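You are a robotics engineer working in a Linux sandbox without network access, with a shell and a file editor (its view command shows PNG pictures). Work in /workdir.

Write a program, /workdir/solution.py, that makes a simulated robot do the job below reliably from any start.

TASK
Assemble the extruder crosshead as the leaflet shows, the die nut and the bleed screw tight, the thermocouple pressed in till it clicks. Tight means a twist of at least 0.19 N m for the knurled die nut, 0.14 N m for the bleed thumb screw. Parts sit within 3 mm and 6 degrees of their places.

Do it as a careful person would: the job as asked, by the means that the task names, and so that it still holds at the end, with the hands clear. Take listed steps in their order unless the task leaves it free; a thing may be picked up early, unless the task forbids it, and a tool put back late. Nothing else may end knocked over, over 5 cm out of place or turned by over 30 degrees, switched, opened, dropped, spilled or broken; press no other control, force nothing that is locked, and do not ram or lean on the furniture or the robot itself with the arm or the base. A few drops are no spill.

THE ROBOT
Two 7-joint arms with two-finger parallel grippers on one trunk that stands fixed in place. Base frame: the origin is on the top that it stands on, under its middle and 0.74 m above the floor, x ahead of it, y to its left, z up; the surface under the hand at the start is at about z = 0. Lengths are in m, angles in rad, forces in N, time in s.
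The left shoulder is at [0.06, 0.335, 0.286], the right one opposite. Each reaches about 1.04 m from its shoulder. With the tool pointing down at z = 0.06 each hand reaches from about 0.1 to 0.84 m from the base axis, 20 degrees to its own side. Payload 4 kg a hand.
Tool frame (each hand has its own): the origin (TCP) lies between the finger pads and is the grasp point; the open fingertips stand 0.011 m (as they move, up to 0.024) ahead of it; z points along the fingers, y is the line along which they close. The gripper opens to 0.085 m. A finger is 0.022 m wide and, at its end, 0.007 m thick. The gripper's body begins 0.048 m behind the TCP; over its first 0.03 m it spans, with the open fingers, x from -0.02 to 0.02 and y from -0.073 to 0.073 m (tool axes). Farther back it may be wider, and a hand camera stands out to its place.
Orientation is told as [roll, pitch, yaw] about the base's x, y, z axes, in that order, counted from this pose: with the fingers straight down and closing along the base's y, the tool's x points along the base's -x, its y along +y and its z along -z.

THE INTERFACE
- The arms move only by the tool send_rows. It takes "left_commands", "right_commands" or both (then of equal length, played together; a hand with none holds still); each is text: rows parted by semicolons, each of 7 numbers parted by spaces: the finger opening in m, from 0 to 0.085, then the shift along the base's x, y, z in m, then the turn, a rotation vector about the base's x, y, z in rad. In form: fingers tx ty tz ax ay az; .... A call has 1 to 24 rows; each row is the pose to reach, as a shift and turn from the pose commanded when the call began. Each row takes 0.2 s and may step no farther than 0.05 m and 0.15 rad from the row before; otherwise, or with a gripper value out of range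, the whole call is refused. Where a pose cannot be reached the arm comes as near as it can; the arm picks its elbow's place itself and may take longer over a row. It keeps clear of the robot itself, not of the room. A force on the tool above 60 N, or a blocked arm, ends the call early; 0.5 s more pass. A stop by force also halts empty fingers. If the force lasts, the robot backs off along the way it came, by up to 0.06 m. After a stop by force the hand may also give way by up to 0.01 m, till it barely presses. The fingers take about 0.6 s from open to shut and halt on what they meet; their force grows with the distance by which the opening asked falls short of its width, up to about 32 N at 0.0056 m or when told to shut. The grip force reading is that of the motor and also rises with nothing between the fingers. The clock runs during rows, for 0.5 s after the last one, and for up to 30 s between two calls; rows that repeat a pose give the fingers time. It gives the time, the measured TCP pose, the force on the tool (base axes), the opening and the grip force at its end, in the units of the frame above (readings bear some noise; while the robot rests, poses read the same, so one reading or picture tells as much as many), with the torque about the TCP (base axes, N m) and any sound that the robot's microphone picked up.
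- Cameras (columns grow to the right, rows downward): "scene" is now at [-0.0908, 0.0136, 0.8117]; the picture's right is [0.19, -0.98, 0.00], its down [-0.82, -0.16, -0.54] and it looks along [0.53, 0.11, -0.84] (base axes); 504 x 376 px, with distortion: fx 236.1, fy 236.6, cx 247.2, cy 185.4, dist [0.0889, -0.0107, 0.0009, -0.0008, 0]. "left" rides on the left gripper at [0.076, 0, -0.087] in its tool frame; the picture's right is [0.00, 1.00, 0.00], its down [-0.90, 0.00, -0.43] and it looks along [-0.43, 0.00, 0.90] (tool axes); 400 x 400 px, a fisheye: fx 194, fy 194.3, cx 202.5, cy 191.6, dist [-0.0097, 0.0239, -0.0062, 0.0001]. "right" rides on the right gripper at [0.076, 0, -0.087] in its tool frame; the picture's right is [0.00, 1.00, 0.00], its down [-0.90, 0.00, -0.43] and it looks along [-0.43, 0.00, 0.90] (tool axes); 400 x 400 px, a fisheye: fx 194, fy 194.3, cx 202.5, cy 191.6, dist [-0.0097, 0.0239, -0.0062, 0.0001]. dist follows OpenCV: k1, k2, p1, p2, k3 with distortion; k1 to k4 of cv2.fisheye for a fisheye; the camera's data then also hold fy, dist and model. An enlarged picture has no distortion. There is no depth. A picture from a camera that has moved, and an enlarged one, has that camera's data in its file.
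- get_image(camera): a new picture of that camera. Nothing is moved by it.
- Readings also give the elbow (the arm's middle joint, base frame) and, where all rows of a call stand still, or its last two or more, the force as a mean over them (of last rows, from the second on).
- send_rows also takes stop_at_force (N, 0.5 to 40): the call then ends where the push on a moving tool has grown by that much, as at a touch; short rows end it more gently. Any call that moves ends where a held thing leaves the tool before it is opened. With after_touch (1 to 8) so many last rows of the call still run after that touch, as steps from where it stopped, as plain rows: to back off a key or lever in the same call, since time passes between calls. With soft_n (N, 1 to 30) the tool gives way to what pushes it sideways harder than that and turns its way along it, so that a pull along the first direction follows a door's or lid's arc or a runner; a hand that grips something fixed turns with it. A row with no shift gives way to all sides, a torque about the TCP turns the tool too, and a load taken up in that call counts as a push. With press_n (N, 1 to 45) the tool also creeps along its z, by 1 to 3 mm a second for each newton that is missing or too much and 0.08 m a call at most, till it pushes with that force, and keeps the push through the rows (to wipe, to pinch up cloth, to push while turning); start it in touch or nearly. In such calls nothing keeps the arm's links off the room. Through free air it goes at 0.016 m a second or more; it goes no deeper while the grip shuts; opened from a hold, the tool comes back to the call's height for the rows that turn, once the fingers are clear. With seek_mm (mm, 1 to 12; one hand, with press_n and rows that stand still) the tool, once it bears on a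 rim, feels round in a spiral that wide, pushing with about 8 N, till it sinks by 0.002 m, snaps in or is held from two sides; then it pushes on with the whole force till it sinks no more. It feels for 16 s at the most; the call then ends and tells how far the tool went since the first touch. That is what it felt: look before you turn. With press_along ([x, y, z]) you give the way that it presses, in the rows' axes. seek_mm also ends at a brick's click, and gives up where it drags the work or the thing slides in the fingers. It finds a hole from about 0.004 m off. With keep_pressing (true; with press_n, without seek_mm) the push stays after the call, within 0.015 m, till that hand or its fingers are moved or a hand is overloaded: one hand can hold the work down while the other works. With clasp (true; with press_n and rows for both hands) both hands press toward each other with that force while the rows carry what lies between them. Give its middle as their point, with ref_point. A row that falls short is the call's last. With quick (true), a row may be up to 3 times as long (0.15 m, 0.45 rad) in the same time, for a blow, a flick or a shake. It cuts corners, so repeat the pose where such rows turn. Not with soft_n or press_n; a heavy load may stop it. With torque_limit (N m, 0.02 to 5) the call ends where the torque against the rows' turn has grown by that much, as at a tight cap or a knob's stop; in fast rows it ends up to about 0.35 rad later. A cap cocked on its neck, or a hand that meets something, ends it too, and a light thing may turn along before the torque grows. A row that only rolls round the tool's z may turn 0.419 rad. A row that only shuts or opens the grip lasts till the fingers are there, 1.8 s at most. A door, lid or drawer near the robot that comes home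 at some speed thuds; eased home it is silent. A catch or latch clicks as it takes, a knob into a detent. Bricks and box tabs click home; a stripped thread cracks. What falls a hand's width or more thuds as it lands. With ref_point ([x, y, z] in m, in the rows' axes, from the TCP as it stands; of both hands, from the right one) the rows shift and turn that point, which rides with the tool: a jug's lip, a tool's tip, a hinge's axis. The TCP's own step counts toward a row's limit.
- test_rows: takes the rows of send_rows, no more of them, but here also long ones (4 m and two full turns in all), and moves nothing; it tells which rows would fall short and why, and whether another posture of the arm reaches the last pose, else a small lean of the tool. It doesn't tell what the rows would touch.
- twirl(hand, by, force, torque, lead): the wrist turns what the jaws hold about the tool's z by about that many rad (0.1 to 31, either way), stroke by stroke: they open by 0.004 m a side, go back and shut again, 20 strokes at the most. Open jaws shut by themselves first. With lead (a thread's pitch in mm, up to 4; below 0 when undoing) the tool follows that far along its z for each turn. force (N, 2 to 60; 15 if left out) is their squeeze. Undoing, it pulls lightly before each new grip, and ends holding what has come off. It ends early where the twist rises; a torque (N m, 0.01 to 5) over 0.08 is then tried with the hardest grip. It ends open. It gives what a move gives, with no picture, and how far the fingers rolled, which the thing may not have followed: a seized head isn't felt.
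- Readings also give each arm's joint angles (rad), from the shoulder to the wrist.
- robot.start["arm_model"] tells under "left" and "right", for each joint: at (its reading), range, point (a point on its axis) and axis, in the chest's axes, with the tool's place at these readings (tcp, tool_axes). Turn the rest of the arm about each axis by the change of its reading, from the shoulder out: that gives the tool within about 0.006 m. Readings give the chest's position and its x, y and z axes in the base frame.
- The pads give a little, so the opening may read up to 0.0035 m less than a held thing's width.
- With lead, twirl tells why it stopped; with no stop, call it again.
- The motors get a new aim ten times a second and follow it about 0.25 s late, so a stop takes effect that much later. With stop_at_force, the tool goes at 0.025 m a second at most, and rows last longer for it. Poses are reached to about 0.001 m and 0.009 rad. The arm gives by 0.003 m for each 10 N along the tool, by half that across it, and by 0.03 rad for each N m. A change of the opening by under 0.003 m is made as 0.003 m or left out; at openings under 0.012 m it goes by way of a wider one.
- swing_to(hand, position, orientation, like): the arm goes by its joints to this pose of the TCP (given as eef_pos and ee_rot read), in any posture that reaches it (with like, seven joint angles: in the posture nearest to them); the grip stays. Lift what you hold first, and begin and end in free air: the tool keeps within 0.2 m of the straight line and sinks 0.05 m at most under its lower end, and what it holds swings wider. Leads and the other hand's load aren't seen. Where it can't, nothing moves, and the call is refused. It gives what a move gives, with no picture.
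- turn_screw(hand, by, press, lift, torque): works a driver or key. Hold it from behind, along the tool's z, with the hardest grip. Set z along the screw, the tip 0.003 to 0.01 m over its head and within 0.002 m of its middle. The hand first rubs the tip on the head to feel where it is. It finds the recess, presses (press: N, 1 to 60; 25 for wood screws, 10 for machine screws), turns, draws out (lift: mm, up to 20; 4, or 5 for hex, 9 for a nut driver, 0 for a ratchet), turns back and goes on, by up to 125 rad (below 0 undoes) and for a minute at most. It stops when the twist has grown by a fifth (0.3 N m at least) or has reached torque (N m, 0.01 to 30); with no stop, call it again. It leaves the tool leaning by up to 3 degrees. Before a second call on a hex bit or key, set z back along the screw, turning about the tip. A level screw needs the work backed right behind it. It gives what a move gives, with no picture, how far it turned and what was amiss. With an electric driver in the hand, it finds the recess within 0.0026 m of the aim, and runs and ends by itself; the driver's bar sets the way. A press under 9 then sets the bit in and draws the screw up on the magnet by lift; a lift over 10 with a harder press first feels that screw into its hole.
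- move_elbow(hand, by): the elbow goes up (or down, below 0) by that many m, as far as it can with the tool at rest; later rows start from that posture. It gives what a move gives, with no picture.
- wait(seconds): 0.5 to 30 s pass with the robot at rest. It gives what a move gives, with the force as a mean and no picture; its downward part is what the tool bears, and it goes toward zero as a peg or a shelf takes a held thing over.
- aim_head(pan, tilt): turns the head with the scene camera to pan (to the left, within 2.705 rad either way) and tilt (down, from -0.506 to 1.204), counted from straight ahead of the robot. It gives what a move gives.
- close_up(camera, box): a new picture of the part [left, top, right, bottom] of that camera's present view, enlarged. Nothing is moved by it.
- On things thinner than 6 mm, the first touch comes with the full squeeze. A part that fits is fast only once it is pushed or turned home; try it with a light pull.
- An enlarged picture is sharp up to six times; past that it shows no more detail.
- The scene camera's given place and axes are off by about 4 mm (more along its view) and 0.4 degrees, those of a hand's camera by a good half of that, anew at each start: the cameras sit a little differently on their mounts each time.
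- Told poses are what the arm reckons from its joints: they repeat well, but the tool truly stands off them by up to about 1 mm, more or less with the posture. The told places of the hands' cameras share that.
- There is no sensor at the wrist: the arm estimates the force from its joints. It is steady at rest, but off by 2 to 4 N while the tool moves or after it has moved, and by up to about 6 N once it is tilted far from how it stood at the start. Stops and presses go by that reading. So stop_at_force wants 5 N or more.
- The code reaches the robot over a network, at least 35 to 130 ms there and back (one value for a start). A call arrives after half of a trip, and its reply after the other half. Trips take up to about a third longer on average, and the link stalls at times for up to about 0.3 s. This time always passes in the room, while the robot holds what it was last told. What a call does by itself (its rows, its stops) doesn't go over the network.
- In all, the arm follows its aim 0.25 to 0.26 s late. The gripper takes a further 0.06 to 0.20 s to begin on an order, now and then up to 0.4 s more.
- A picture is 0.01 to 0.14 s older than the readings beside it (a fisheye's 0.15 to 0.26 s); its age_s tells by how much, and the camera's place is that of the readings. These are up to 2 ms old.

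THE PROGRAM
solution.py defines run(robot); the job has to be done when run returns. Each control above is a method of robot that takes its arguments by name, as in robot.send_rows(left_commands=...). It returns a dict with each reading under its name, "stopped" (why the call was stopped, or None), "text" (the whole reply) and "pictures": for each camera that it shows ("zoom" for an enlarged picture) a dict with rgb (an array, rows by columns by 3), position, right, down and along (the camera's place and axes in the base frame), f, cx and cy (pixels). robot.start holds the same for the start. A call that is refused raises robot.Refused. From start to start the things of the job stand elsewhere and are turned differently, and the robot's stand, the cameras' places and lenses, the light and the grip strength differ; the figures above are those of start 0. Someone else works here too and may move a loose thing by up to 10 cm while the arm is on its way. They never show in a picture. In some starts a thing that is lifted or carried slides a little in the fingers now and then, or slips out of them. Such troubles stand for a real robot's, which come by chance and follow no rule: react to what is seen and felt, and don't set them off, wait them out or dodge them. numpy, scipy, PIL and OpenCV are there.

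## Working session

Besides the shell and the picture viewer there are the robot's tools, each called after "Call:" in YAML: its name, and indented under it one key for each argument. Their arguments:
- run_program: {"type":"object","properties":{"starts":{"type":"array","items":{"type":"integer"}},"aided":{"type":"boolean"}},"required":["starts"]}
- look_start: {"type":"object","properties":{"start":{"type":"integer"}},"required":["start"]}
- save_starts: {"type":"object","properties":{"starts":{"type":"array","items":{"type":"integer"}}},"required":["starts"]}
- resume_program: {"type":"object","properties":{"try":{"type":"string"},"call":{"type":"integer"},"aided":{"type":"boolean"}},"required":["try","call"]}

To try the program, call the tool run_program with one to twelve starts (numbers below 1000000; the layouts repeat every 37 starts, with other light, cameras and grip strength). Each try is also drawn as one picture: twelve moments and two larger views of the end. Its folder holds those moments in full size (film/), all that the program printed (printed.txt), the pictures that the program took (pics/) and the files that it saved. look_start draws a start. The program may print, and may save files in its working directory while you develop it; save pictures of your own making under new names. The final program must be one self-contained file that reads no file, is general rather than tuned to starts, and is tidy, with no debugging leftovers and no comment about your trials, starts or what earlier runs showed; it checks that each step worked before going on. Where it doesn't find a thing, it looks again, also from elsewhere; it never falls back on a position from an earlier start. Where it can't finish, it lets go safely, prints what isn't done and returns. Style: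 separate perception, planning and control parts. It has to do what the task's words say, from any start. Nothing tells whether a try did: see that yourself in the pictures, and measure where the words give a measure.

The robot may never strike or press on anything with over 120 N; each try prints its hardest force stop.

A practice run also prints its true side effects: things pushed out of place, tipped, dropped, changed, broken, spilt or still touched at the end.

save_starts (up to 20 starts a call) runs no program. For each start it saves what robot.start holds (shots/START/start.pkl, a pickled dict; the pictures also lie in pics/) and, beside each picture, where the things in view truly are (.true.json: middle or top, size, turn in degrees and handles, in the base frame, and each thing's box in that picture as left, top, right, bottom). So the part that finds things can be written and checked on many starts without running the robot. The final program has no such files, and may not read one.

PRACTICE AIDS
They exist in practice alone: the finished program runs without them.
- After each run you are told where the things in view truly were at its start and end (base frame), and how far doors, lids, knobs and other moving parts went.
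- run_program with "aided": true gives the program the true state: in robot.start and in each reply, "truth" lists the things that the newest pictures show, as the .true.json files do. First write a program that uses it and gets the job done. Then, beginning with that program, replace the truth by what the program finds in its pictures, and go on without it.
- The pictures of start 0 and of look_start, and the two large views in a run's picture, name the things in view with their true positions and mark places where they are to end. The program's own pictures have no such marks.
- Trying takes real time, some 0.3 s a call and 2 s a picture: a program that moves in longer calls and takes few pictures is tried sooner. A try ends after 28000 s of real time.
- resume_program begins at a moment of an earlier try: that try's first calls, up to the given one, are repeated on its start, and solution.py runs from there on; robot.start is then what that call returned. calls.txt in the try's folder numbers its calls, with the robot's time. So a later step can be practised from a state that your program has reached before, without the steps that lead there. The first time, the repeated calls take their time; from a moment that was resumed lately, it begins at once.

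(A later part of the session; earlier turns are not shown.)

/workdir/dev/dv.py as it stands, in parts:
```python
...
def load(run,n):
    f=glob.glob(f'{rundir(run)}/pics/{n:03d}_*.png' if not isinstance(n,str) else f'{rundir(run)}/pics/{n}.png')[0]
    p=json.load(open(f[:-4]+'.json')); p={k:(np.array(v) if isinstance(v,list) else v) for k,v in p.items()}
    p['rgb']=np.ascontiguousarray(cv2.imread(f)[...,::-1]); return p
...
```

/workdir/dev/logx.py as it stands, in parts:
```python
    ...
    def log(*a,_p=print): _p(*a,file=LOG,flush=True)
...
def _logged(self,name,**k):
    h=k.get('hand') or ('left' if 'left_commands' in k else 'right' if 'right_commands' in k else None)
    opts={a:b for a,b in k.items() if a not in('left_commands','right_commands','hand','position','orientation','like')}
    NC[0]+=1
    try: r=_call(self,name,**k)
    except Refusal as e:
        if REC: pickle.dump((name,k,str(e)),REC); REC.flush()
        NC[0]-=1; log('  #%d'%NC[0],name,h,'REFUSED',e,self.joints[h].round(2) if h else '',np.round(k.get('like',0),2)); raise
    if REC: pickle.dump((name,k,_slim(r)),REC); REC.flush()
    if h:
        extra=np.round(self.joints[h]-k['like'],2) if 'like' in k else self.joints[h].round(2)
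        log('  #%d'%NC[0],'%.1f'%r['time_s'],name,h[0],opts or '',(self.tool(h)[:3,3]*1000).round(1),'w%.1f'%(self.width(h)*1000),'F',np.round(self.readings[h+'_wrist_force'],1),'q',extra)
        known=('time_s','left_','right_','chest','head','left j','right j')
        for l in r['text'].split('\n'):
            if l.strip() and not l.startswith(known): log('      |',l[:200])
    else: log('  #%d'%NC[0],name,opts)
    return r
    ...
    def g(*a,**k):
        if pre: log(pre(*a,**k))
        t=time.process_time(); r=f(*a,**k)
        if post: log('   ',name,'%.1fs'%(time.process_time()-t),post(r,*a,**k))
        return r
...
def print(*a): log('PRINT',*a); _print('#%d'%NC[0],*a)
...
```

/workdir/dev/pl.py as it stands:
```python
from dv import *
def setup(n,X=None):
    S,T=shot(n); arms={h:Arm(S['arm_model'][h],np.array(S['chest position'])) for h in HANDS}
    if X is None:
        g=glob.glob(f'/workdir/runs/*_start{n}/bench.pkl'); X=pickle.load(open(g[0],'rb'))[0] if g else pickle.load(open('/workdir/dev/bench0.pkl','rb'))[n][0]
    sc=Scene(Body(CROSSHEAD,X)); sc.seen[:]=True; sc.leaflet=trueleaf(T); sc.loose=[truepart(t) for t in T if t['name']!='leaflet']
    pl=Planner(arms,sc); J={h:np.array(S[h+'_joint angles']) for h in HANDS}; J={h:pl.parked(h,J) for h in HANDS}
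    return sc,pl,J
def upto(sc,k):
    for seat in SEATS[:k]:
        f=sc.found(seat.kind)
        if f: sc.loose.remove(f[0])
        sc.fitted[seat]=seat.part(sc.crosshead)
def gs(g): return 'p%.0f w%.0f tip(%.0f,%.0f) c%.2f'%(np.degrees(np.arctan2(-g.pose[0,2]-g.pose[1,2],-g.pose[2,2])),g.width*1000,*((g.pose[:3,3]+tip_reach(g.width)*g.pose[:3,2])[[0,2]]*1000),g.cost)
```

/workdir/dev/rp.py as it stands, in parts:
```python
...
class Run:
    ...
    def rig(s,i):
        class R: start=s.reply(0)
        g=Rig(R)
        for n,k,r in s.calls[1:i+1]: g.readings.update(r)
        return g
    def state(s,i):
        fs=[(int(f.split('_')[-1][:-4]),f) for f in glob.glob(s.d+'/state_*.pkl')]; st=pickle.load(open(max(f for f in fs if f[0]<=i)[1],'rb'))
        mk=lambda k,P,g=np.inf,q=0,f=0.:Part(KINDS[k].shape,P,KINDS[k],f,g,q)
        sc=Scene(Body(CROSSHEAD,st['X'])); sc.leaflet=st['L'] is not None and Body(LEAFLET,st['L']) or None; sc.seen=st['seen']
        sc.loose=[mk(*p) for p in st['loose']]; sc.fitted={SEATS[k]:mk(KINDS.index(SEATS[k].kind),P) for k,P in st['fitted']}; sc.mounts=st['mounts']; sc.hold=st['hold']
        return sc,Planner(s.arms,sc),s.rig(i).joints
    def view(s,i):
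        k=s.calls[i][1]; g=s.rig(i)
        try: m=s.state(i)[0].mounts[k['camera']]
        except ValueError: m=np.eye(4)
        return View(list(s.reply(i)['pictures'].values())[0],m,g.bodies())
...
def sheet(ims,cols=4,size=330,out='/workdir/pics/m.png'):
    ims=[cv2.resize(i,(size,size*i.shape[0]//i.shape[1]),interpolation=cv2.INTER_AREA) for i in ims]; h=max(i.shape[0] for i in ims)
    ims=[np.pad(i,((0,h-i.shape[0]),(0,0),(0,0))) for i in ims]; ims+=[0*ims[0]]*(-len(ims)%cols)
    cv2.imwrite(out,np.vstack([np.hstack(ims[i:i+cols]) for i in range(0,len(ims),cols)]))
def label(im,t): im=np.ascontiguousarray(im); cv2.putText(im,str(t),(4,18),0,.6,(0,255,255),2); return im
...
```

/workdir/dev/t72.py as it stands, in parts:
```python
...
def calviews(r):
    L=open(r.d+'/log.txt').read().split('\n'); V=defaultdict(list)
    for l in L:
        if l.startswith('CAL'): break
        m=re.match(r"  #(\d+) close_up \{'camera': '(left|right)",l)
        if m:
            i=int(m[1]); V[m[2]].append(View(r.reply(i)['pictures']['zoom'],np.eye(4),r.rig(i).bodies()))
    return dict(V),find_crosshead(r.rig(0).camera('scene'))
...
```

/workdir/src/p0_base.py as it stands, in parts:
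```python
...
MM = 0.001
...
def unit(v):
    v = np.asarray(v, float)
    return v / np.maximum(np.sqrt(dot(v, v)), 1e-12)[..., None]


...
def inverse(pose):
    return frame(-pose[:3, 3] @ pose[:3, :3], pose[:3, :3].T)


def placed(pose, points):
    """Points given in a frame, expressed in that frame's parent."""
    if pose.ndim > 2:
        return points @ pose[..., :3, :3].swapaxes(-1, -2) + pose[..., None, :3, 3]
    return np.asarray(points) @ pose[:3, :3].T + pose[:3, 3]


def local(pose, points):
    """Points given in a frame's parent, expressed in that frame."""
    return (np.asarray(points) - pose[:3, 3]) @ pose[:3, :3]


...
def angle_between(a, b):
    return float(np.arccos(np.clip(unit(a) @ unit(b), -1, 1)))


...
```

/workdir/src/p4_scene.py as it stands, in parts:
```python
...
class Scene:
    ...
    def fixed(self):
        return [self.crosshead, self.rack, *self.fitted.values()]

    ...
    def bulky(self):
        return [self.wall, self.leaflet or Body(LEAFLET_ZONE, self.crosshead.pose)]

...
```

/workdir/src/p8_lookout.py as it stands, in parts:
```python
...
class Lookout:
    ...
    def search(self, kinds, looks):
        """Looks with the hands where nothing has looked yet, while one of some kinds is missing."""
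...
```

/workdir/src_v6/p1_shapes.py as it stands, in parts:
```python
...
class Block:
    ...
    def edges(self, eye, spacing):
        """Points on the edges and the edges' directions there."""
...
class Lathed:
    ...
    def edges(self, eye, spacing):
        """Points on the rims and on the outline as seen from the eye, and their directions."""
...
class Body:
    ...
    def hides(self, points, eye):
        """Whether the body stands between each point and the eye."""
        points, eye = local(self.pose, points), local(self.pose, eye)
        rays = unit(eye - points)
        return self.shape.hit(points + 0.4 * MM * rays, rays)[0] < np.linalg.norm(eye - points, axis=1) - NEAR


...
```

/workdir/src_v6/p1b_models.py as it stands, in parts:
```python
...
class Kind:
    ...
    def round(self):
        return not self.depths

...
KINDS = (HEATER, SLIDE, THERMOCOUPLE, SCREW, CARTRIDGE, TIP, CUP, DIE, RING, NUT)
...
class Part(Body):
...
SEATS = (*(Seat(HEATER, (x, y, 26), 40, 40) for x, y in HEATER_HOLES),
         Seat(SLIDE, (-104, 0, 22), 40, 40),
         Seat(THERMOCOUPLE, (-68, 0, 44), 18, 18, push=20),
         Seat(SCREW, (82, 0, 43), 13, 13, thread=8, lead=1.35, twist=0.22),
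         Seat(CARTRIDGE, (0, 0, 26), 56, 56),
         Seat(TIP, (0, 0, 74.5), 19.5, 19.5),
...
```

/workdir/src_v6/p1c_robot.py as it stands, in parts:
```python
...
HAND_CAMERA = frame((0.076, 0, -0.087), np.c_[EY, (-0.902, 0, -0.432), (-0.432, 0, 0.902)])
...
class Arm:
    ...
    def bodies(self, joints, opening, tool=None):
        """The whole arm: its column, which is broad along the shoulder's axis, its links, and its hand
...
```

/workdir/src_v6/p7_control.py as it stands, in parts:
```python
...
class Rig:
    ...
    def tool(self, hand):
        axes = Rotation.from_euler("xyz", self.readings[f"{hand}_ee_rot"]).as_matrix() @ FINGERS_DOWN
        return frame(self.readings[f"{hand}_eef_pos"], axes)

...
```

```bash
cd /workdir/dev; export OMP_NUM_THREADS=1 OPENBLAS_NUM_THREADS=1; python3 t85.py 015_start9 015_start10 015_start11 015_start16 015_start31 015_start34 014_start15 014_start28 014_start33 014_start40 014_start50 014_start58 014_start35 014_start51 014_start36 014_start49 2>&1 | cut -c1-170
```

```text
015_start9 12 2s {'heat': 0.85, 'slid': 0.81, 'ther': 0.83, 'cart': 0.81, 'tip': 0.77, 'cup': 0.96, 'die': 0.94, 'ring': 0.94}
015_start10 12 2s {'heat': 0.8, 'slid': 0.72, 'ther': 0.8, 'cart': 0.86, 'tip': 0.94, 'cup': 0.93, 'die': 0.89, 'ring': 0.88, 'nut': 0.96}
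015_start11 12 2s {'heat': 0.8, 'slid': 0.75, 'ther': 0.77, 'cart': 0.82, 'tip': 0.85, 'cup': 0.87, 'die': 0.83, 'ring': 0.83}
   015_start16 196 h 2.8 tilt 14 sup 0.75 | was thermocouple [0.1 0.1 3.9]/[-0.2  0.2 -0. ] sup 0.57
   015_start16 199 h 0.0 tilt 0 sup 0.23 | was thermocouple [-0.   0.1  0. ]/[-0.2 -0.  -0. ] sup 0.28
   015_start16 202 h -0.0 tilt 10 sup 0.63 | was thermocouple [ 0.  -0.   0.1]/[ 0.1 -0.   0. ] sup 0.39
   015_start16 205 h 2.7 tilt 14 sup 0.71 | was thermocouple [-0.1  0.  -0.4]/[-0.1 -0.3  0. ] sup 0.33
   015_start16 206 h 4.1 tilt 14 sup 0.72 | was thermocouple [ 0.  -0.   0.5]/[0.1 0.2 0. ] sup 0.31
   015_start16 208 h 4.0 tilt 14 sup 0.73 | was thermocouple [-0.   0.  -0.4]/[-0.1 -0.1 -0. ] sup 0.34
   015_start16 211 h 0.2 tilt 0 sup 0.36 | was thermocouple [-0.   0.1  0.1]/[-0.1  0.   0. ] sup 0.39
   015_start16 214 h 0.2 tilt 0 sup 0.23 | was thermocouple [-0.   0.1  0.1]/[-0.2 -0.2 -0. ] sup 0.26
   015_start16 308 h 18.1 tilt 14 sup 0.68 | was thermocouple [-0.1  0.   0.2]/[-0.  -0.3 -0. ] sup 0.39
   015_start16 311 h 2.9 tilt 6 sup 0.68 | was thermocouple [-0.   0.1 -0. ]/[-0.3 -0.4  0. ] sup 0.44
   015_start16 314 h 12.7 tilt 0 sup 0.37 | was thermocouple [-0.1  0.1 12.6]/[-0.2 -0.1  0. ] sup 0.39
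   015_start16 322 h 10.3 tilt 0 sup 0.33 | was thermocouple [ 0.  -0.  10.3]/[ 0.1  0.2 -0. ] sup 0.30
   015_start16 323 h 12.0 tilt 0 sup 0.34 | was thermocouple [-0.  -0.  11.4]/[-0.  0. -0.] sup 0.40
   015_start16 326 h -0.3 tilt 0 sup 0.37 | was thermocouple [-0.   0.  -0.1]/[-0.1 -0.2  0. ] sup 0.34
   015_start16 329 h -0.4 tilt 6 sup 0.72 | was thermocouple [ 0.   0.  20.9]/[-0.3  0.2 -0. ] sup 0.42
   015_start16 333 h -0.3 tilt 7 sup 0.79 | was thermocouple [-0.1  0.1 -0.1]/[-0.2 -0.1 -0. ] sup 0.31
015_start16 38 7s {'heat': 0.91, 'slid': 0.8, 'ther': 0.23, 'cart': 0.94, 'tip': 0.89, 'cup': 0.92, 'die': 0.95, 'ring': 0.84, 'nut': 0.94}
   015_start31 179 h 0.0 tilt 0 sup 0.00 | was thermocouple [ 0. -0.  0.]/[ 0. -0.  0.] sup 0.00
   015_start31 182 h -0.0 tilt 0 sup 0.00 | was thermocouple [ 0. -0. -0.]/[ 0. -0.  0.] sup 0.00
   015_start31 185 h 0.0 tilt 0 sup 0.00 | was thermocouple [0.  0.  0.1]/[-0.1  0.   0. ] sup 0.00
   015_start31 188 h 0.0 tilt 0 sup 0.12 | was thermocouple [ 0.  0. -0.]/[-0.1  0.  -0. ] sup 0.10
   015_start31 505 h -2.3 tilt 0 sup 0.40 | was thrust ring [-0.1  0.3 -2.2]/[-0.1 -0.  -0. ] sup 0.49
   015_start31 508 h -1.1 tilt 0 sup 0.41 | was thrust ring [-0.3  0.1 -1.3]/[-0.  -0.1 -0. ] sup 0.43
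015_start31 19 3s {'heat': 0.88, 'slid': 0.85, 'ther': 0.0, 'cart': 0.91, 'tip': 0.85, 'cup': 0.96, 'die': 0.95, 'ring': 0.4}
015_start34 12 2s {'heat': 0.86, 'slid': 0.83, 'ther': 0.87, 'cart': 0.83, 'tip': 0.79, 'cup': 0.93, 'die': 0.95, 'ring': 0.84}
   014_start15 462 h 2.0 tilt 0 sup 0.90 | was extrusion die [-0.2  0.2  2. ]/[-0.2 -0.2  0. ] sup 0.90
014_start15 24 4s {'heat': 0.86, 'slid': 0.8, 'ther': 0.84, 'scre': 0.86, 'cart': 0.82, 'tip': 0.83, 'cup': 0.93, 'die': 0.9, 'ring': 0.82, 'nut': 0.94}
   014_start28 256 h 1.7 tilt 0 sup 0.32 | was thermocouple [-0.  -0.1  1.8]/[ 0.2 -0.1 -0. ] sup 0.32
   014_start28 259 h -0.6 tilt 0 sup 0.04 | was thermocouple [ 0.   0.  -0.6]/[-0.1  0.1  0. ] sup 0.04
   014_start28 262 h 0.3 tilt 0 sup 0.10 | was thermocouple [ 0.  -0.   0.3]/[0.1 0.  0. ] sup 0.11
   014_start28 265 h 8.5 tilt 0 sup 0.13 | was thermocouple [-0.  -0.   8.9]/[ 0.1 -0.   0. ] sup 0.13
014_start28 9 2s {'heat': 0.89, 'slid': 0.81, 'ther': 0.04}
014_start33 25 4s {'heat': 0.8, 'slid': 0.71, 'ther': 0.76, 'scre': 0.88, 'cart': 0.87, 'tip': 0.93, 'cup': 0.87, 'die': 0.85, 'ring': 0.88}
014_start40 12 2s {'heat': 0.86, 'slid': 0.76, 'ther': 0.85, 'cart': 0.86, 'tip': 0.89, 'cup': 0.91, 'die': 0.91, 'ring': 0.83}
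014_start50 22 4s {'heat': 0.74, 'slid': 0.92, 'ther': 0.81, 'cart': 0.78, 'tip': 0.75, 'cup': 0.87, 'die': 0.9, 'ring': 0.81, 'nut': 0.87}
014_start58 23 4s {'heat': 0.8, 'slid': 0.83, 'ther': 0.84, 'scre': 0.88, 'cart': 0.85, 'tip': 0.89, 'cup': 0.85, 'die': 0.88, 'ring': 0.91, 'nut': 0.89}
014_start35 7 1s {'heat': 0.81, 'slid': 0.69, 'ther': 0.82}
014_start51 7 1s {'heat': 0.8, 'slid': 0.86, 'ther': 0.8}
   014_start36 218 h 2.1 tilt 0 sup 0.90 | was thermocouple [-0.1  0.   0.4]/[-0.3 -0.3  0. ] sup 0.83
014_start36 22 3s {'heat': 0.82, 'slid': 0.69, 'ther': 0.8, 'scre': 0.84}
014_start49 7 1s {'heat': 0.75, 'slid': 0.76, 'ther': 0.8}
```

```bash
cd /workdir/dev; export OMP_NUM_THREADS=1 OPENBLAS_NUM_THREADS=1; time python3 t84.py 2>&1 | cut -c1-170
```

```text
   start15 276 bleed screw dip 42 [-1.3  1.  -0.5] along: part 1.5 xh -0.1 sup 0.83 tilt 1/1 -0.3  0.   8.6
   start33 179 thermocouple dip 1 [-0.  -1.8 -0.4] along: part -1.6 xh 0.2 sup 0.67 tilt 0/1  0.5  0.1 17.3
   start33 247 thermocouple dip 15 [ 1.9  1.2 -0.4] along: part -1.7 xh 0.4 sup 0.76 tilt 1/1 -0.4 -0.4 18.1
   start33 274 thermocouple dip 13 [ 1.4 -1.6 -0.3] along: part -2.3 xh -0.2 sup 0.75 tilt 1/0  0.3  0.4 17.7
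   start36 214 thermocouple dip 66 [-0.6 -1.5  0.3] along: part -0.2 xh 0.5 sup 0.56 tilt 0/2  0.1 -0.8  0.9
   start51 191 thermocouple dip 15 [1.6 0.5 0.2] along: part -1.7 xh -0.0 sup 0.80 tilt 1/1 -0.8  0.7 17.7
   start58 193 thermocouple dip 1 [-1.8  1.6 -0.5] along: part -1.9 xh 0.5 sup 0.86 tilt 0/2  0.8  0.  17.2
   start10 182 thermocouple dip 14 [ 2.8 -0.6 -0.1] along: part -2.2 xh 0.4 sup 0.83 tilt 0/1 -0.6 -0.4 18. 
   start31 234 thermocouple dip 16 [ 2.1  1.4 -1.8] along: part 2.1 xh -0.8 sup 0.71 tilt 0/1  0.1 -0.2  1.2
   start65 193 bleed screw dip 72 [-1.1  1.1 -0.4] along: part 0.3 xh -0.3 sup 0.72 tilt 1/9  0.6 -0.2 13. 
   start86 563 die cup dip 27 [-1.3 -1.1 -1.4] along: part 1.0 xh -1.1 sup 0.82 tilt 0/1  0.7 -0.6  5.4
   start88 191 thermocouple dip 14 [2.9 0.  0.7] along: part -3.1 xh -0.1 sup 0.76 tilt 0/0 -0.6 -0.2 17.5
   start88 251 thermocouple dip 1 [ 1.8 -2.3 -0.9] along: part -2.9 xh 0.1 sup 0.75 tilt 0/1 -0.8  0.2 17.1
   start88 438 guide tip dip 58 [-2.6  2.1 -5.5] along: part 6.5 xh 0.2 sup 0.77 tilt 0/3  0.2 -0.4 13.4
ridge heater 89 xy rms 0.67 z 0.58 | along part 0.4+-0.6 xh 0.0+-0.3 sup 0.92
screen slide 23 xy rms 0.66 z 0.88 | along part 0.7+-0.6 xh 0.1+-0.3 sup 0.87
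thermocouple 27 xy rms 1.61 z 0.94 | along part -0.4+-1.5 xh 0.1+-0.4 sup 0.76
bleed screw  19 xy rms 0.93 z 0.83 | along part -0.3+-1.0 xh 0.2+-0.4 sup 0.83
ow cartridge 18 xy rms 0.53 z 0.61 | along part 0.4+-0.4 xh 0.1+-0.3 sup 0.90
guide tip    16 xy rms 1.04 z 1.69 | along part 0.8+-1.6 xh -0.1+-0.2 sup 0.87
die cup      17 xy rms 0.95 z 1.17 | along part 1.2+-0.3 xh -0.2+-0.3 sup 0.86
xtrusion die 16 xy rms 0.78 z 0.81 | along part 0.6+-0.7 xh -0.1+-0.2 sup 0.93
thrust ring  15 xy rms 0.71 z 0.92 | along part 0.8+-0.4 xh -0.1+-0.3 sup 0.92
die nut      15 xy rms 0.72 z 0.44 | along part 0.5+-0.3 xh 0.1+-0.3 sup 0.92
real	1m16.030s
user	1m11.942s
sys	0m4.879s
```

```bash
cd /workdir/runs; show(){ awk -v a="$2" -v b="$3" '{ if (match($0,/^  #[0-9]+/)) { n=substr($0,4,RLENGTH-3)+0 } if (n>=a && n<=b) print }' $1/log.txt | grep -v "so far" | sed 's/ q \[.*//' | cut -c1-210; }; show 015_start88 186 197; echo; show 015_start16 186 196; echo; show 015_start10 180 188; echo; show 014_start58 191 198
```

```text
  #186 348.7 swing_to r  [251.2   0.2 819.7] w13.5 F [-4.   0.6 -4.4]
  #187 352.8 swing_to r  [270.1   7.6 149.7] w13.5 F [ 1.7 -2.5 -1.3]
  #188 354.1 send_rows r  [269.5   8.1 151. ] w13.5 F [ 2.  -1.4 -2. ]
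  #189 close_up {'camera': 'right', 'box': [110, 104, 293, 287]}
    measure_held 0.1s [ 3.   0.  -2.1]/[ 0. -0. -0.] sup 0.85
    measure_crosshead 0.1s [0.2 0.3 0.6]/[-0. -0.  0.]
  #190 356.6 send_rows r {'stop_at_force': 8} [266.8   7.6 119.8] w13.5 F [ 3.3 -2.4 -0.6]
  #191 close_up {'camera': 'right', 'box': [108, 99, 295, 287]}
    measure_held 0.2s [-0.6 -0.2  0. ]/[ 0. -0. -0.] sup 0.85
    measure_crosshead 0.1s [0.1 0.1 1. ]/[-0.  0.  0.]
  #192 358.4 send_rows r {'stop_at_force': 8} [266.4   7.2 112.9] w13.5 F [ 0.8 -1.  -2.3]
      | stopped in row 3 (right hand): the force on the tool changed by as much as was asked; the commanded pose now lies on the row's line, as far along as the tool got
    lower 0.6s thermocouple [-0.6 -0.2 17.5]
  #193 359.5 send_rows r {'stop_at_force': 14} [267.2   7.8 111.9] w13.5 F [ 3.4 -1.3 -2.2]
      | stopped in row 1 (right hand): the force on the tool changed by as much as was asked; the commanded pose now lies on the row's line, as far along as the tool got
  #194 376.7 send_rows r {'press_n': 10, 'seek_mm': 4, 'press_along': [0, 0, -1]} [271.1   7.3 103.3] w13.5 F [2.3 2.1 2.9]
      | the right tool went since the first touch: [0.0041, 0.0004, -0.0068]
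  #195 378.4 send_rows r  [271.3   7.1 103.3] w22.4 F [ 0.8 -0.3 -1.8]
  #196 380.2 send_rows r  [269.4   5.7 147.8] w22.4 F [ 1.9 -1.2 -3.6]
  #197 close_up {'camera': 'right', 'box': [108, 68, 291, 251]}
    measure_crosshead 0.1s [0.1 0.5 0.6]/[-0. -0.  0.]
    measure_seated 0.1s thermocouple [-0.   0.  18.2]/[-0.  -0.1  0. ] sup 0.34

  #186 378.4 send_rows l  [262.2 -73.2 157.1] w13.6 F [ 0.7  2.1 -1.2]
  #187 379.9 send_rows l  [263.5 -68.4 166.1] w13.6 F [-1.   3.9 -2.4]
  #188 close_up {'camera': 'left', 'box': [124, 155, 281, 313]}
    measure_held 0.1s [ 0.1 -0.5  0.1]/[-0.  -0.  -0.1] sup 0.66
    measure_crosshead 0.1s [0.3 0.6 0.6]/[-0.  -0.  -0.1]
  #189 382.5 send_rows l {'stop_at_force': 8} [265.  -68.2 135. ] w13.6 F [ 0.8  2.3 -0.4]
  #190 close_up {'camera': 'left', 'box': [123, 155, 281, 313]}
    measure_held 0.1s [0.1 0.1 0. ]/[-0. -0. -0.] sup 0.71
    measure_crosshead 0.1s [0.  0.4 0.5]/[-0. -0. -0.]
  #191 385.0 send_rows l {'stop_at_force': 8} [263.6 -68.9 116.3] w13.6 F [ 0.   2.4 -1.7]
      | stopped in row 3 (left hand): the force on the tool changed by as much as was asked; the commanded pose now lies on the row's line, as far along as the tool got
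    lower 0.5s thermocouple [-0.8 -0.9  5.9]
  #192 386.2 send_rows l {'stop_at_force': 14} [263.6 -68.7 115.2] w13.6 F [ 0.5  2.7 -2. ]
      | stopped in row 1 (left hand): the force on the tool changed by as much as was asked; the commanded pose now lies on the row's line, as far along as the tool got
  #193 403.5 send_rows l {'press_n': 10, 'seek_mm': 4, 'press_along': [0, 0, -1]} [268.  -67.4 110.4] w13.6 F [0.2 3.1 7.7]
      | the left tool went since the first touch: [0.0044, 0.0009, -0.0045]
  #194 405.2 send_rows l  [268.3 -67.2 110.4] w22.4 F [-0.2  2.8 -1.2]
  #195 407.0 send_rows l  [268.  -66.1 161.6] w22.4 F [ 0.4  2.2 -2.6]
  #196 close_up {'camera': 'left', 'box': [132, 168, 278, 314]}
    measure_crosshead 0.1s [-0.   0.5  0.4]/[-0.  -0.  -0.1]
    measure_seated 0.1s thermocouple [0.1 0.1 3.9]/[-0.2  0.2 -0. ] sup 0.57

  #180 close_up {'camera': 'right', 'box': [108, 101, 297, 290]}
    measure_held 0.1s [ 2.9 -0.3 -1.9]/[ 0. -0. -0.] sup 0.87
    measure_crosshead 0.1s [ 0.1 -0.2  0.1]/[0. 0. 0.]
  #181 350.1 send_rows r {'stop_at_force': 8} [267.7   7.8 120. ] w13.4 F [-0.9  0.6  2.6]
  #182 close_up {'camera': 'right', 'box': [106, 97, 298, 289]}
    measure_held 0.1s [-0.1  0.  -0. ]/[-0. -0.  0.] sup 0.83
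    measure_crosshead 0.1s [ 0.1 -0.5  0.1]/[0. 0. 0.]
  #183 351.8 send_rows r {'stop_at_force': 8} [266.2   7.8 112.4] w13.4 F [1.3 1.9 2.8]
      | stopped in row 3 (right hand): the force on the tool changed by as much as was asked; the commanded pose now lies on the row's line, as far along as the tool got
    lower 0.5s thermocouple [-0.6 -0.4 18. ]
  #184 353.0 send_rows r {'stop_at_force': 14} [267.    8.  112.2] w13.4 F [-1.6  1.5  3.1]
      | stopped in row 1 (right hand): the force on the tool changed by as much as was asked; the commanded pose now lies on the row's line, as far along as the tool got
  #185 360.6 send_rows r {'press_n': 10, 'seek_mm': 4, 'press_along': [0, 0, -1]} [269.8   7.7  93.2] w13.4 F [0.2 1.2 2.3]
      | the right tool went since the first touch: [0.0026, -0.0001, -0.0188]
      | heard: snap
      | stopped in row 3 (right hand): it sank and bears again, or is held from two sides; the commanded pose is now the measured one
  #186 361.7 send_rows r  [269.7   7.7  93.2] w22.4 F [0.7 0.5 1.8]
  #187 363.5 send_rows r  [270.1   7.3 150.4] w22.4 F [-0.3  1.   1.3]
  #188 close_up {'camera': 'right', 'box': [108, 60, 295, 248]}
    measure_crosshead 0.1s [ 0.  -0.3 -0.1]/[-0.  0.  0.]
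    measure_seated 0.1s thermocouple [ 0.   0.1 -0. ]/[-0.   0.1 -0. ] sup 0.83
===== bleed screw #188 cpu 73s mem 200MB
    leg 0.9s scre[117 242  15] t0 q2.44 right pitch 15 w26 lvl 19 lean 15 cost 2.3 to seat

  #191 close_up {'camera': 'right', 'box': [106, 93, 297, 284]}
    measure_held 0.1s [ 0.4 -0.3  0.1]/[ 0.  -0.  -0.1] sup 0.79
    measure_crosshead 0.0s [ 0.  -0.1  0. ]/[-0.  -0.2  0.1]
  #192 349.9 send_rows r {'stop_at_force': 8} [592.1  67.6 117.8] w13.6 F [1.9 0.5 2.7]
  #193 close_up {'camera': 'right', 'box': [106, 92, 296, 283]}
    measure_held 0.1s [ 1.7  0.3 -2.2]/[ 0. -0.  0.] sup 0.85
    measure_crosshead 0.1s [-0.1 -0.3 -0.3]/[-0.  -0.1  0. ]
  #194 351.8 send_rows r {'stop_at_force': 8} [594.7  65.2 110.8] w13.6 F [2.1 0.9 3.4]
      | stopped in row 3 (right hand): the force on the tool changed by as much as was asked; the commanded pose now lies on the row's line, as far along as the tool got
    lower 0.3s thermocouple [ 0.8  0.  17.2]
  #195 369.0 send_rows r {'press_n': 10, 'seek_mm': 4, 'press_along': [0, 0, -1]} [590.3  65.2 107.3] w13.6 F [ 2.  -1.3  9.6]
      | the right tool went since the first touch: [-0.0042, -0.0004, -0.0034]
  #196 close_up {'camera': 'right', 'box': [104, 89, 299, 284]}
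    measure_held 0.1s [-2.5  0.  -0.9]/[-0. -0.  0.] sup 0.71
    measure_crosshead 0.1s [ 0.  -0.2 -0.3]/[-0.1 -0.1  0. ]
  #197 371.2 send_rows r  [589.1  65.4 142.8] w13.6 F [2.5 1.1 0.7]
PRINT Fitting the thermocouple: the thermocouple does not go in.
  #198 378.0 swing_to r  [ 616.8 -105.6  491.2] w13.6 F [-0.2 -0.1 -0.6]
```

```bash
cd /workdir/dev; export OMP_NUM_THREADS=1 OPENBLAS_NUM_THREADS=1; python3 - <<'E'
from rp import *
r=Run('015_start16')
for i in (180,182,184,188,190,196,199):
    try:
        T=[t for t in r.calls[i][2].get('truth',[]) if 'thermo' in t['name']]
        print(i,r.calls[i][0],[(t['centre'],t.get('tilt')) for t in T])
    except Exception as e: print(e)
sheet([label(r.view(i).rgb[...,::-1],i) for i in (188,190,196,199)],4)
E
grep -n "thermocouple" ../runs/015_start16/log.txt | cut -c1-150 | head -30; grep "leg " ../runs/015_start16/log.txt | grep ther
```

```text
180 swing_to [([0.737, -0.03, 0.806], 66)]
182 swing_to [([0.51, -0.282, 0.555], 80)]
184 send_rows [([0.253, -0.089, 0.128], 10)]
188 close_up [([0.254, -0.084, 0.137], 10)]
190 close_up [([0.256, -0.084, 0.106], 11)]
196 close_up [([0.256, -0.091, 0.07], 92)]
199 close_up [([0.256, -0.091, 0.07], 92)]
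240:===== thermocouple #149 cpu 78s mem 188MB
293:    lower 0.2s thermocouple None
305:    lower 0.5s thermocouple [-0.8 -0.9  5.9]
314:    measure_seated 0.1s thermocouple [0.1 0.1 3.9]/[-0.2  0.2 -0. ] sup 0.57
319:    measure_seated 0.1s thermocouple [-0.   0.1  0. ]/[-0.2 -0.  -0. ] sup 0.28
324:    measure_seated 0.1s thermocouple [ 0.  -0.   0.1]/[ 0.1 -0.   0. ] sup 0.39
329:    measure_seated 0.1s thermocouple [-0.1  0.  -0.4]/[-0.1 -0.3  0. ] sup 0.33
330:PRINT Fitting the thermocouple: it does not sit in its place.
333:    measure_seated 0.1s thermocouple [ 0.  -0.   0.5]/[0.1 0.2 0. ] sup 0.31
337:    measure_seated 0.1s thermocouple [-0.   0.  -0.4]/[-0.1 -0.1 -0. ] sup 0.34
342:    measure_seated 0.1s thermocouple [-0.   0.1  0.1]/[-0.1  0.   0. ] sup 0.39
347:    measure_seated 0.1s thermocouple [-0.   0.1  0.1]/[-0.2 -0.2 -0. ] sup 0.26
477:    lower 0.4s thermocouple [ 0.2 -0.3 15.9]
487:    measure_seated 0.1s thermocouple [-0.1  0.   0.2]/[-0.  -0.3 -0. ] sup 0.39
492:    measure_seated 0.1s thermocouple [-0.   0.1 -0. ]/[-0.3 -0.4  0. ] sup 0.44
497:    measure_seated 0.1s thermocouple [-0.1  0.1 12.6]/[-0.2 -0.1  0. ] sup 0.39
507:    measure_seated 0.1s thermocouple [ 0.  -0.  10.3]/[ 0.1  0.2 -0. ] sup 0.30
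508:PRINT Fitting the thermocouple: the thermocouple is not to be seen at its seat.
511:    measure_seated 0.1s thermocouple [-0.  -0.  11.4]/[-0.  0. -0.] sup 0.40
516:    measure_seated 0.1s thermocouple [-0.   0.  -0.1]/[-0.1 -0.2  0. ] sup 0.34
521:    measure_seated 0.1s thermocouple [ 0.   0.  20.9]/[-0.3  0.2 -0. ] sup 0.42
527:    measure_seated 0.1s thermocouple [-0.1  0.1 -0.1]/[-0.2 -0.1 -0. ] sup 0.31
656:    lower 0.5s thermocouple [0.6 0.2 0.4]
661:    measure_seated 0.1s thermocouple [ 0.  -0.   0.2]/[-0.3  0.2  0. ] sup 0.82
666:    measure_seated 0.1s thermocouple [-0.   0.   0.3]/[-0.4 -0.4 -0. ] sup 0.90
    leg 0.1s ther[318 111   8] t92 q1.52 None
    leg 0.4s ther[430 149   8] t92 q1.00 left pitch 60 w14 lvl 43 lean 33 cost 5.6 to seat
    leg 0.1s ther[254 -90  64] t92 q0.59 None
    leg 0.5s ther[411 149   8] t92 q1.00 left pitch 45 w14 lvl 33 lean 48 cost 5.0 to seat
    leg 0.3s ther[254 -88  70] t92 q0.85 None
    leg 0.6s ther[410 150   8] t92 q1.00 right pitch 60 w14 lvl 37 lean 33 cost 5.1 to seat
```

View /workdir/pics/m.png

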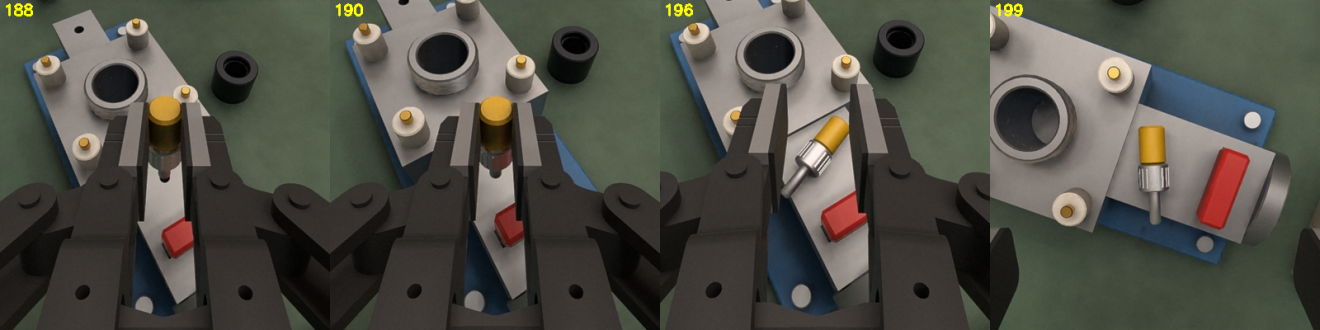

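```bash
cd /workdir/dev; export OMP_NUM_THREADS=1 OPENBLAS_NUM_THREADS=1; cat > t86.py <<'E'
"""visibility of held parts from the head"""
from t72 import *
CAL=pickle.load(open('cal.pkl','rb'))
S=defaultdict(list)
for name in CAL:
    r=Run(name); L=open(r.d+'/log.txt').read().split('\n'); step=-1; last=None; looks=[]
    for l in L:
        if l.startswith('====='): step+=1
        m=re.match(r"  #(\d+) close_up \{'camera': '(left|right)",l)
        if m: last=(int(m[1]),m[2])
        if l.strip().startswith('lower') and '[' in l: looks.append((*last,step))
    for i,h,step in looks:
        seat=SEATS[step]; g=r.rig(i); sc,pl,J=r.state(i); tool=g.tool(h); _,k,gp,w=sc.hold
        p=Part(KINDS[k].shape,tool@inverse(gp),KINDS[k]); head=np.array(r.calls[0][2]['pictures']['scene']['position'])
        pts,_=p.shape.edges(local(p.pose,head),.8*MM); W=placed(p.pose,pts); W=W[~p.hides(W,head)]; n=len(W)
        for b in (*g.bodies(),*sc.fixed(),*sc.bulky()): W=W[~b.hides(W,head)]
        own=unit(p.middle-placed(tool,HAND_CAMERA[:3,3])); s=unit(p.middle-head)
        S[seat.kind.name].append((len(W)/n,np.degrees(angle_between(own,s)),np.degrees(np.arcsin(-own[2]))))
for k,v in S.items():
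    v=np.array(v); print(k.ljust(17),len(v),'visible>25%%: %.2f'%(v[:,0]>.25).mean(),'and angle>25: %.2f'%((v[:,0]>.25)&(v[:,1]>25)).mean())
print(np.array(S['thermocouple']).round(2).tolist())
E
python3 t86.py; sed -n 1,155p ../src/p1c_robot.py | head -70
```

```text
cartridge heater  89 visible>25%: 0.76 and angle>25: 0.75
screen slide      23 visible>25%: 0.48 and angle>25: 0.39
thermocouple      30 visible>25%: 0.57 and angle>25: 0.57
bleed screw       19 visible>25%: 0.79 and angle>25: 0.74
flow cartridge    18 visible>25%: 0.94 and angle>25: 0.83
guide tip         17 visible>25%: 0.59 and angle>25: 0.53
die cup           17 visible>25%: 0.65 and angle>25: 0.59
extrusion die     16 visible>25%: 0.31 and angle>25: 0.25
thrust ring       15 visible>25%: 0.80 and angle>25: 0.67
die nut           15 visible>25%: 1.00 and angle>25: 0.93
[[0.77, 88.17, 15.09], [0.0, 75.62, 0.86], [0.92, 110.08, 14.46], [0.79, 92.02, 13.2], [0.78, 40.76, 66.25], [0.0, 14.0, 66.31], [0.75, 87.38, 15.85], [0.66, 76.12, 13.15], [0.0, 26.08, 66.12], [0.22, 49.07, 30.88], [0.81, 103.06, 13.6], [0.0, 62.46, 0.53], [0.0, 48.42, 0.35], [0.0, 46.62, 0.48], [0.72, 102.51, 13.59], [0.85, 106.95, 0.61], [0.88, 39.93, 66.62], [0.89, 37.29, 79.08], [0.0, 31.03, 66.19], [0.0, 33.18, 65.54], [0.04, 45.53, 15.51], [0.01, 74.35, 0.13], [0.0, 16.66, 79.34], [0.79, 40.95, 65.6], [0.94, 48.48, 65.62], [0.0, 17.83, 78.7], [0.89, 31.37, 79.4], [0.78, 102.89, 13.53], [0.77, 106.76, 1.14], [0.55, 73.26, 13.29]]


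# ======================================================================================
# Models: the robot (sizes in mm)
# ======================================================================================

FINGERS_DOWN = np.diag([-1.0, 1.0, -1.0])
HAND_CAMERA = frame((0.076, 0, -0.087), np.c_[EY, (-0.902, 0, -0.432), (-0.432, 0, 0.902)])
PAD_LENGTH, PAD_WIDTH, WIDEST = 37.5 * MM, 22 * MM, 85 * MM

TRUNK = Body(Shape(
    rod(50, 0, 42),
    Block((-45, 40), (-34, 34), (42, 90)),
    Block((-79, 72), (-31, 31), (88, 104)),
    rod(33, 74, 106, at=(-79, 0, 0)),
    rod(21, 106, 122, at=(-79, 0, 0)),
    Block((-30, 16), (-22, 22), (0, 640), pose=frame((0, 0, 0.1), turn(EY, -0.19)))), np.eye(4))
HEAD = Body(Shape(rod(90, 700, 930, at=(-115, 0, 0))), np.eye(4))


def tip_reach(width):
    """How far the fingertips stand ahead of the TCP at an opening."""
    return np.sqrt((57 * MM) ** 2 - (width / 2 - 5.2 * MM) ** 2) - 32.7 * MM


@lru_cache(maxsize=None)
def hand_shape(opening_mm):
    """The gripper with its camera, in the tool frame."""
    half, tip = opening_mm / 2, tip_reach(opening_mm * MM) / MM
    link = np.array([0, 54 - half - 16, -80 - tip + 44])
    lean = frame(np.array([0, half + 16, tip - 44]) * MM, turn(EX, np.arctan2(-link[1], link[2])))
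    fingers = [solid for side in (frame(), frame(axes=turn(EZ, np.pi))) for solid in (
        Block((-11, 11), (half, half + 6.5), (tip - 37.5, tip), pose=side),
        Block((-11, 11), (half + 6.5, half + 14), (tip - 44, tip - 6), pose=side),
        Block((-18, 18), (-14, 14), (-2, np.linalg.norm(link) + 12), pose=side @ lean))]
    return Shape(*fingers, Block((-20, 20), (-42, 42), (-100, -48)), rod(38, -200, -100),
                 Block((-56, -30), (-17, 17), (-122, -84)), Block((36, 100), (-14, 14), (-120, -90)),
                 Block((0, 80), (-45, 45), (-175, -133)))


@lru_cache(maxsize=None)
def hand_points(opening_mm):
    """Points on the gripper's surface, closest together on the fingers."""
    return np.vstack([placed(solid.pose, solid.skin(8 * MM if k in (0, 1, 3, 4) else 19 * MM))
                      for k, solid in enumerate(hand_shape(opening_mm).solids)])


@lru_cache(maxsize=None)
def hand_corners(shut_mm, open_mm):
    """The foremost corners of the pads as they grip, and of the open gripper's pieces."""
    blocks = [*hand_shape(shut_mm).solids[0:4:3], *hand_shape(open_mm).solids]
    return np.vstack([placed(block.pose, block.half * np.array([(x, y, -1 if block.pose[2, 2] < 0 else 1)
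                                                                for x in (-1, 1) for y in (-1, 1)]))
                      for block in blocks if isinstance(block, Block)])


class Arm:
    """The kinematics of one arm, and its links as chains of balls."""
    # Each ball: the two points of the chain that it lies between, how far along, and its radius.
    BALLS = ([(1, 3, share, 0.058) for share in (0.15, 0.3, 0.45, 0.6, 0.75, 0.88)] + [(3, 5, 0, 0.072)]
             + [(3, 5, share, 0.05) for share in (0.2, 0.4, 0.6, 0.8)] + [(5, 7, 0, 0.06), (5, 7, 0.17, 0.05),
                                                                           (5, 7, 0.33, 0.042)])
    RADII = np.array([ball[3] for ball in BALLS])
    SWIVELS = np.radians([0, -20, 20, -40, 40, -60, 60, -80, 80])

    def __init__(self, model, chest):
        self.low, self.high = np.array(model["range"]).T
        points = np.array([*model["point"], model["tcp"]]) + chest
        axes, tool = np.array(model["axis"]), np.array(model["tool_axes"]).T
        for j in range(6, -1, -1):
```

```bash
cd /workdir/runs; ls 015_start16 | grep -v state_; cat 015_start16/printed.txt | tail -5; grep -h "heard" 015_start*/log.txt | sort | uniq -c; for d in 015_start* 014_start*; do echo -n "$d: "; grep "measure_held" $d/log.txt | python3 -c "
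import sys,re,numpy as np
o=[]
for l in sys.stdin:
    v=np.array(re.search(r'\[(.*?)\]',l)[1].split(),float)
    if np.hypot(v[0],v[2])>2: o.append('%.0f,%.0f'%(v[0],v[2]))
print(o)"; done
```

```text
calls.txt
film
film.png
log.txt
pics
printed.txt
replies.pkl
solution.py
#205 Fitting the thermocouple: it does not sit in its place.
#322 Fitting the thermocouple: the thermocouple is not to be seen at its seat.
cpu 268s mem 199MB
     12       | heard: snap
      2       | heard: thud
      1       | heard: thud, thud
015_start10: ['3,-2', '-3,6']
015_start11: ['-2,3', '-1,2', '1,2']
015_start16: ['-2,1', '-5,9']
015_start31: ['2,-4']
015_start34: []
015_start65: ['2,-2', '3,-1']
015_start72: ['1,4', '-2,1', '0,2']
015_start73: []
015_start8: ['1,-2', '2,-3', '-4,6']
015_start86: ['-0,-3']
015_start88: ['0,-2', '3,-2', '3,-2', '-2,6']
015_start9: ['1,-2']
014_start15: []
014_start28: ['0,3']
014_start33: ['-0,2', '-3,0', '2,-1', '-2,-1', '-0,2']
014_start35: ['-2,2']
014_start36: ['-2,4', '-1,-2', '6,1', '-14,-12', '-16,-5', '-14,-5']
014_start40: ['-4,-0', '-2,2']
014_start49: ['0,-2']
014_start50: ['2,-3', '-14,-11', '-2,2']
014_start51: ['2,-2', '-1,-3']
014_start58: ['2,-2', '-2,-1', '2,-1']
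```

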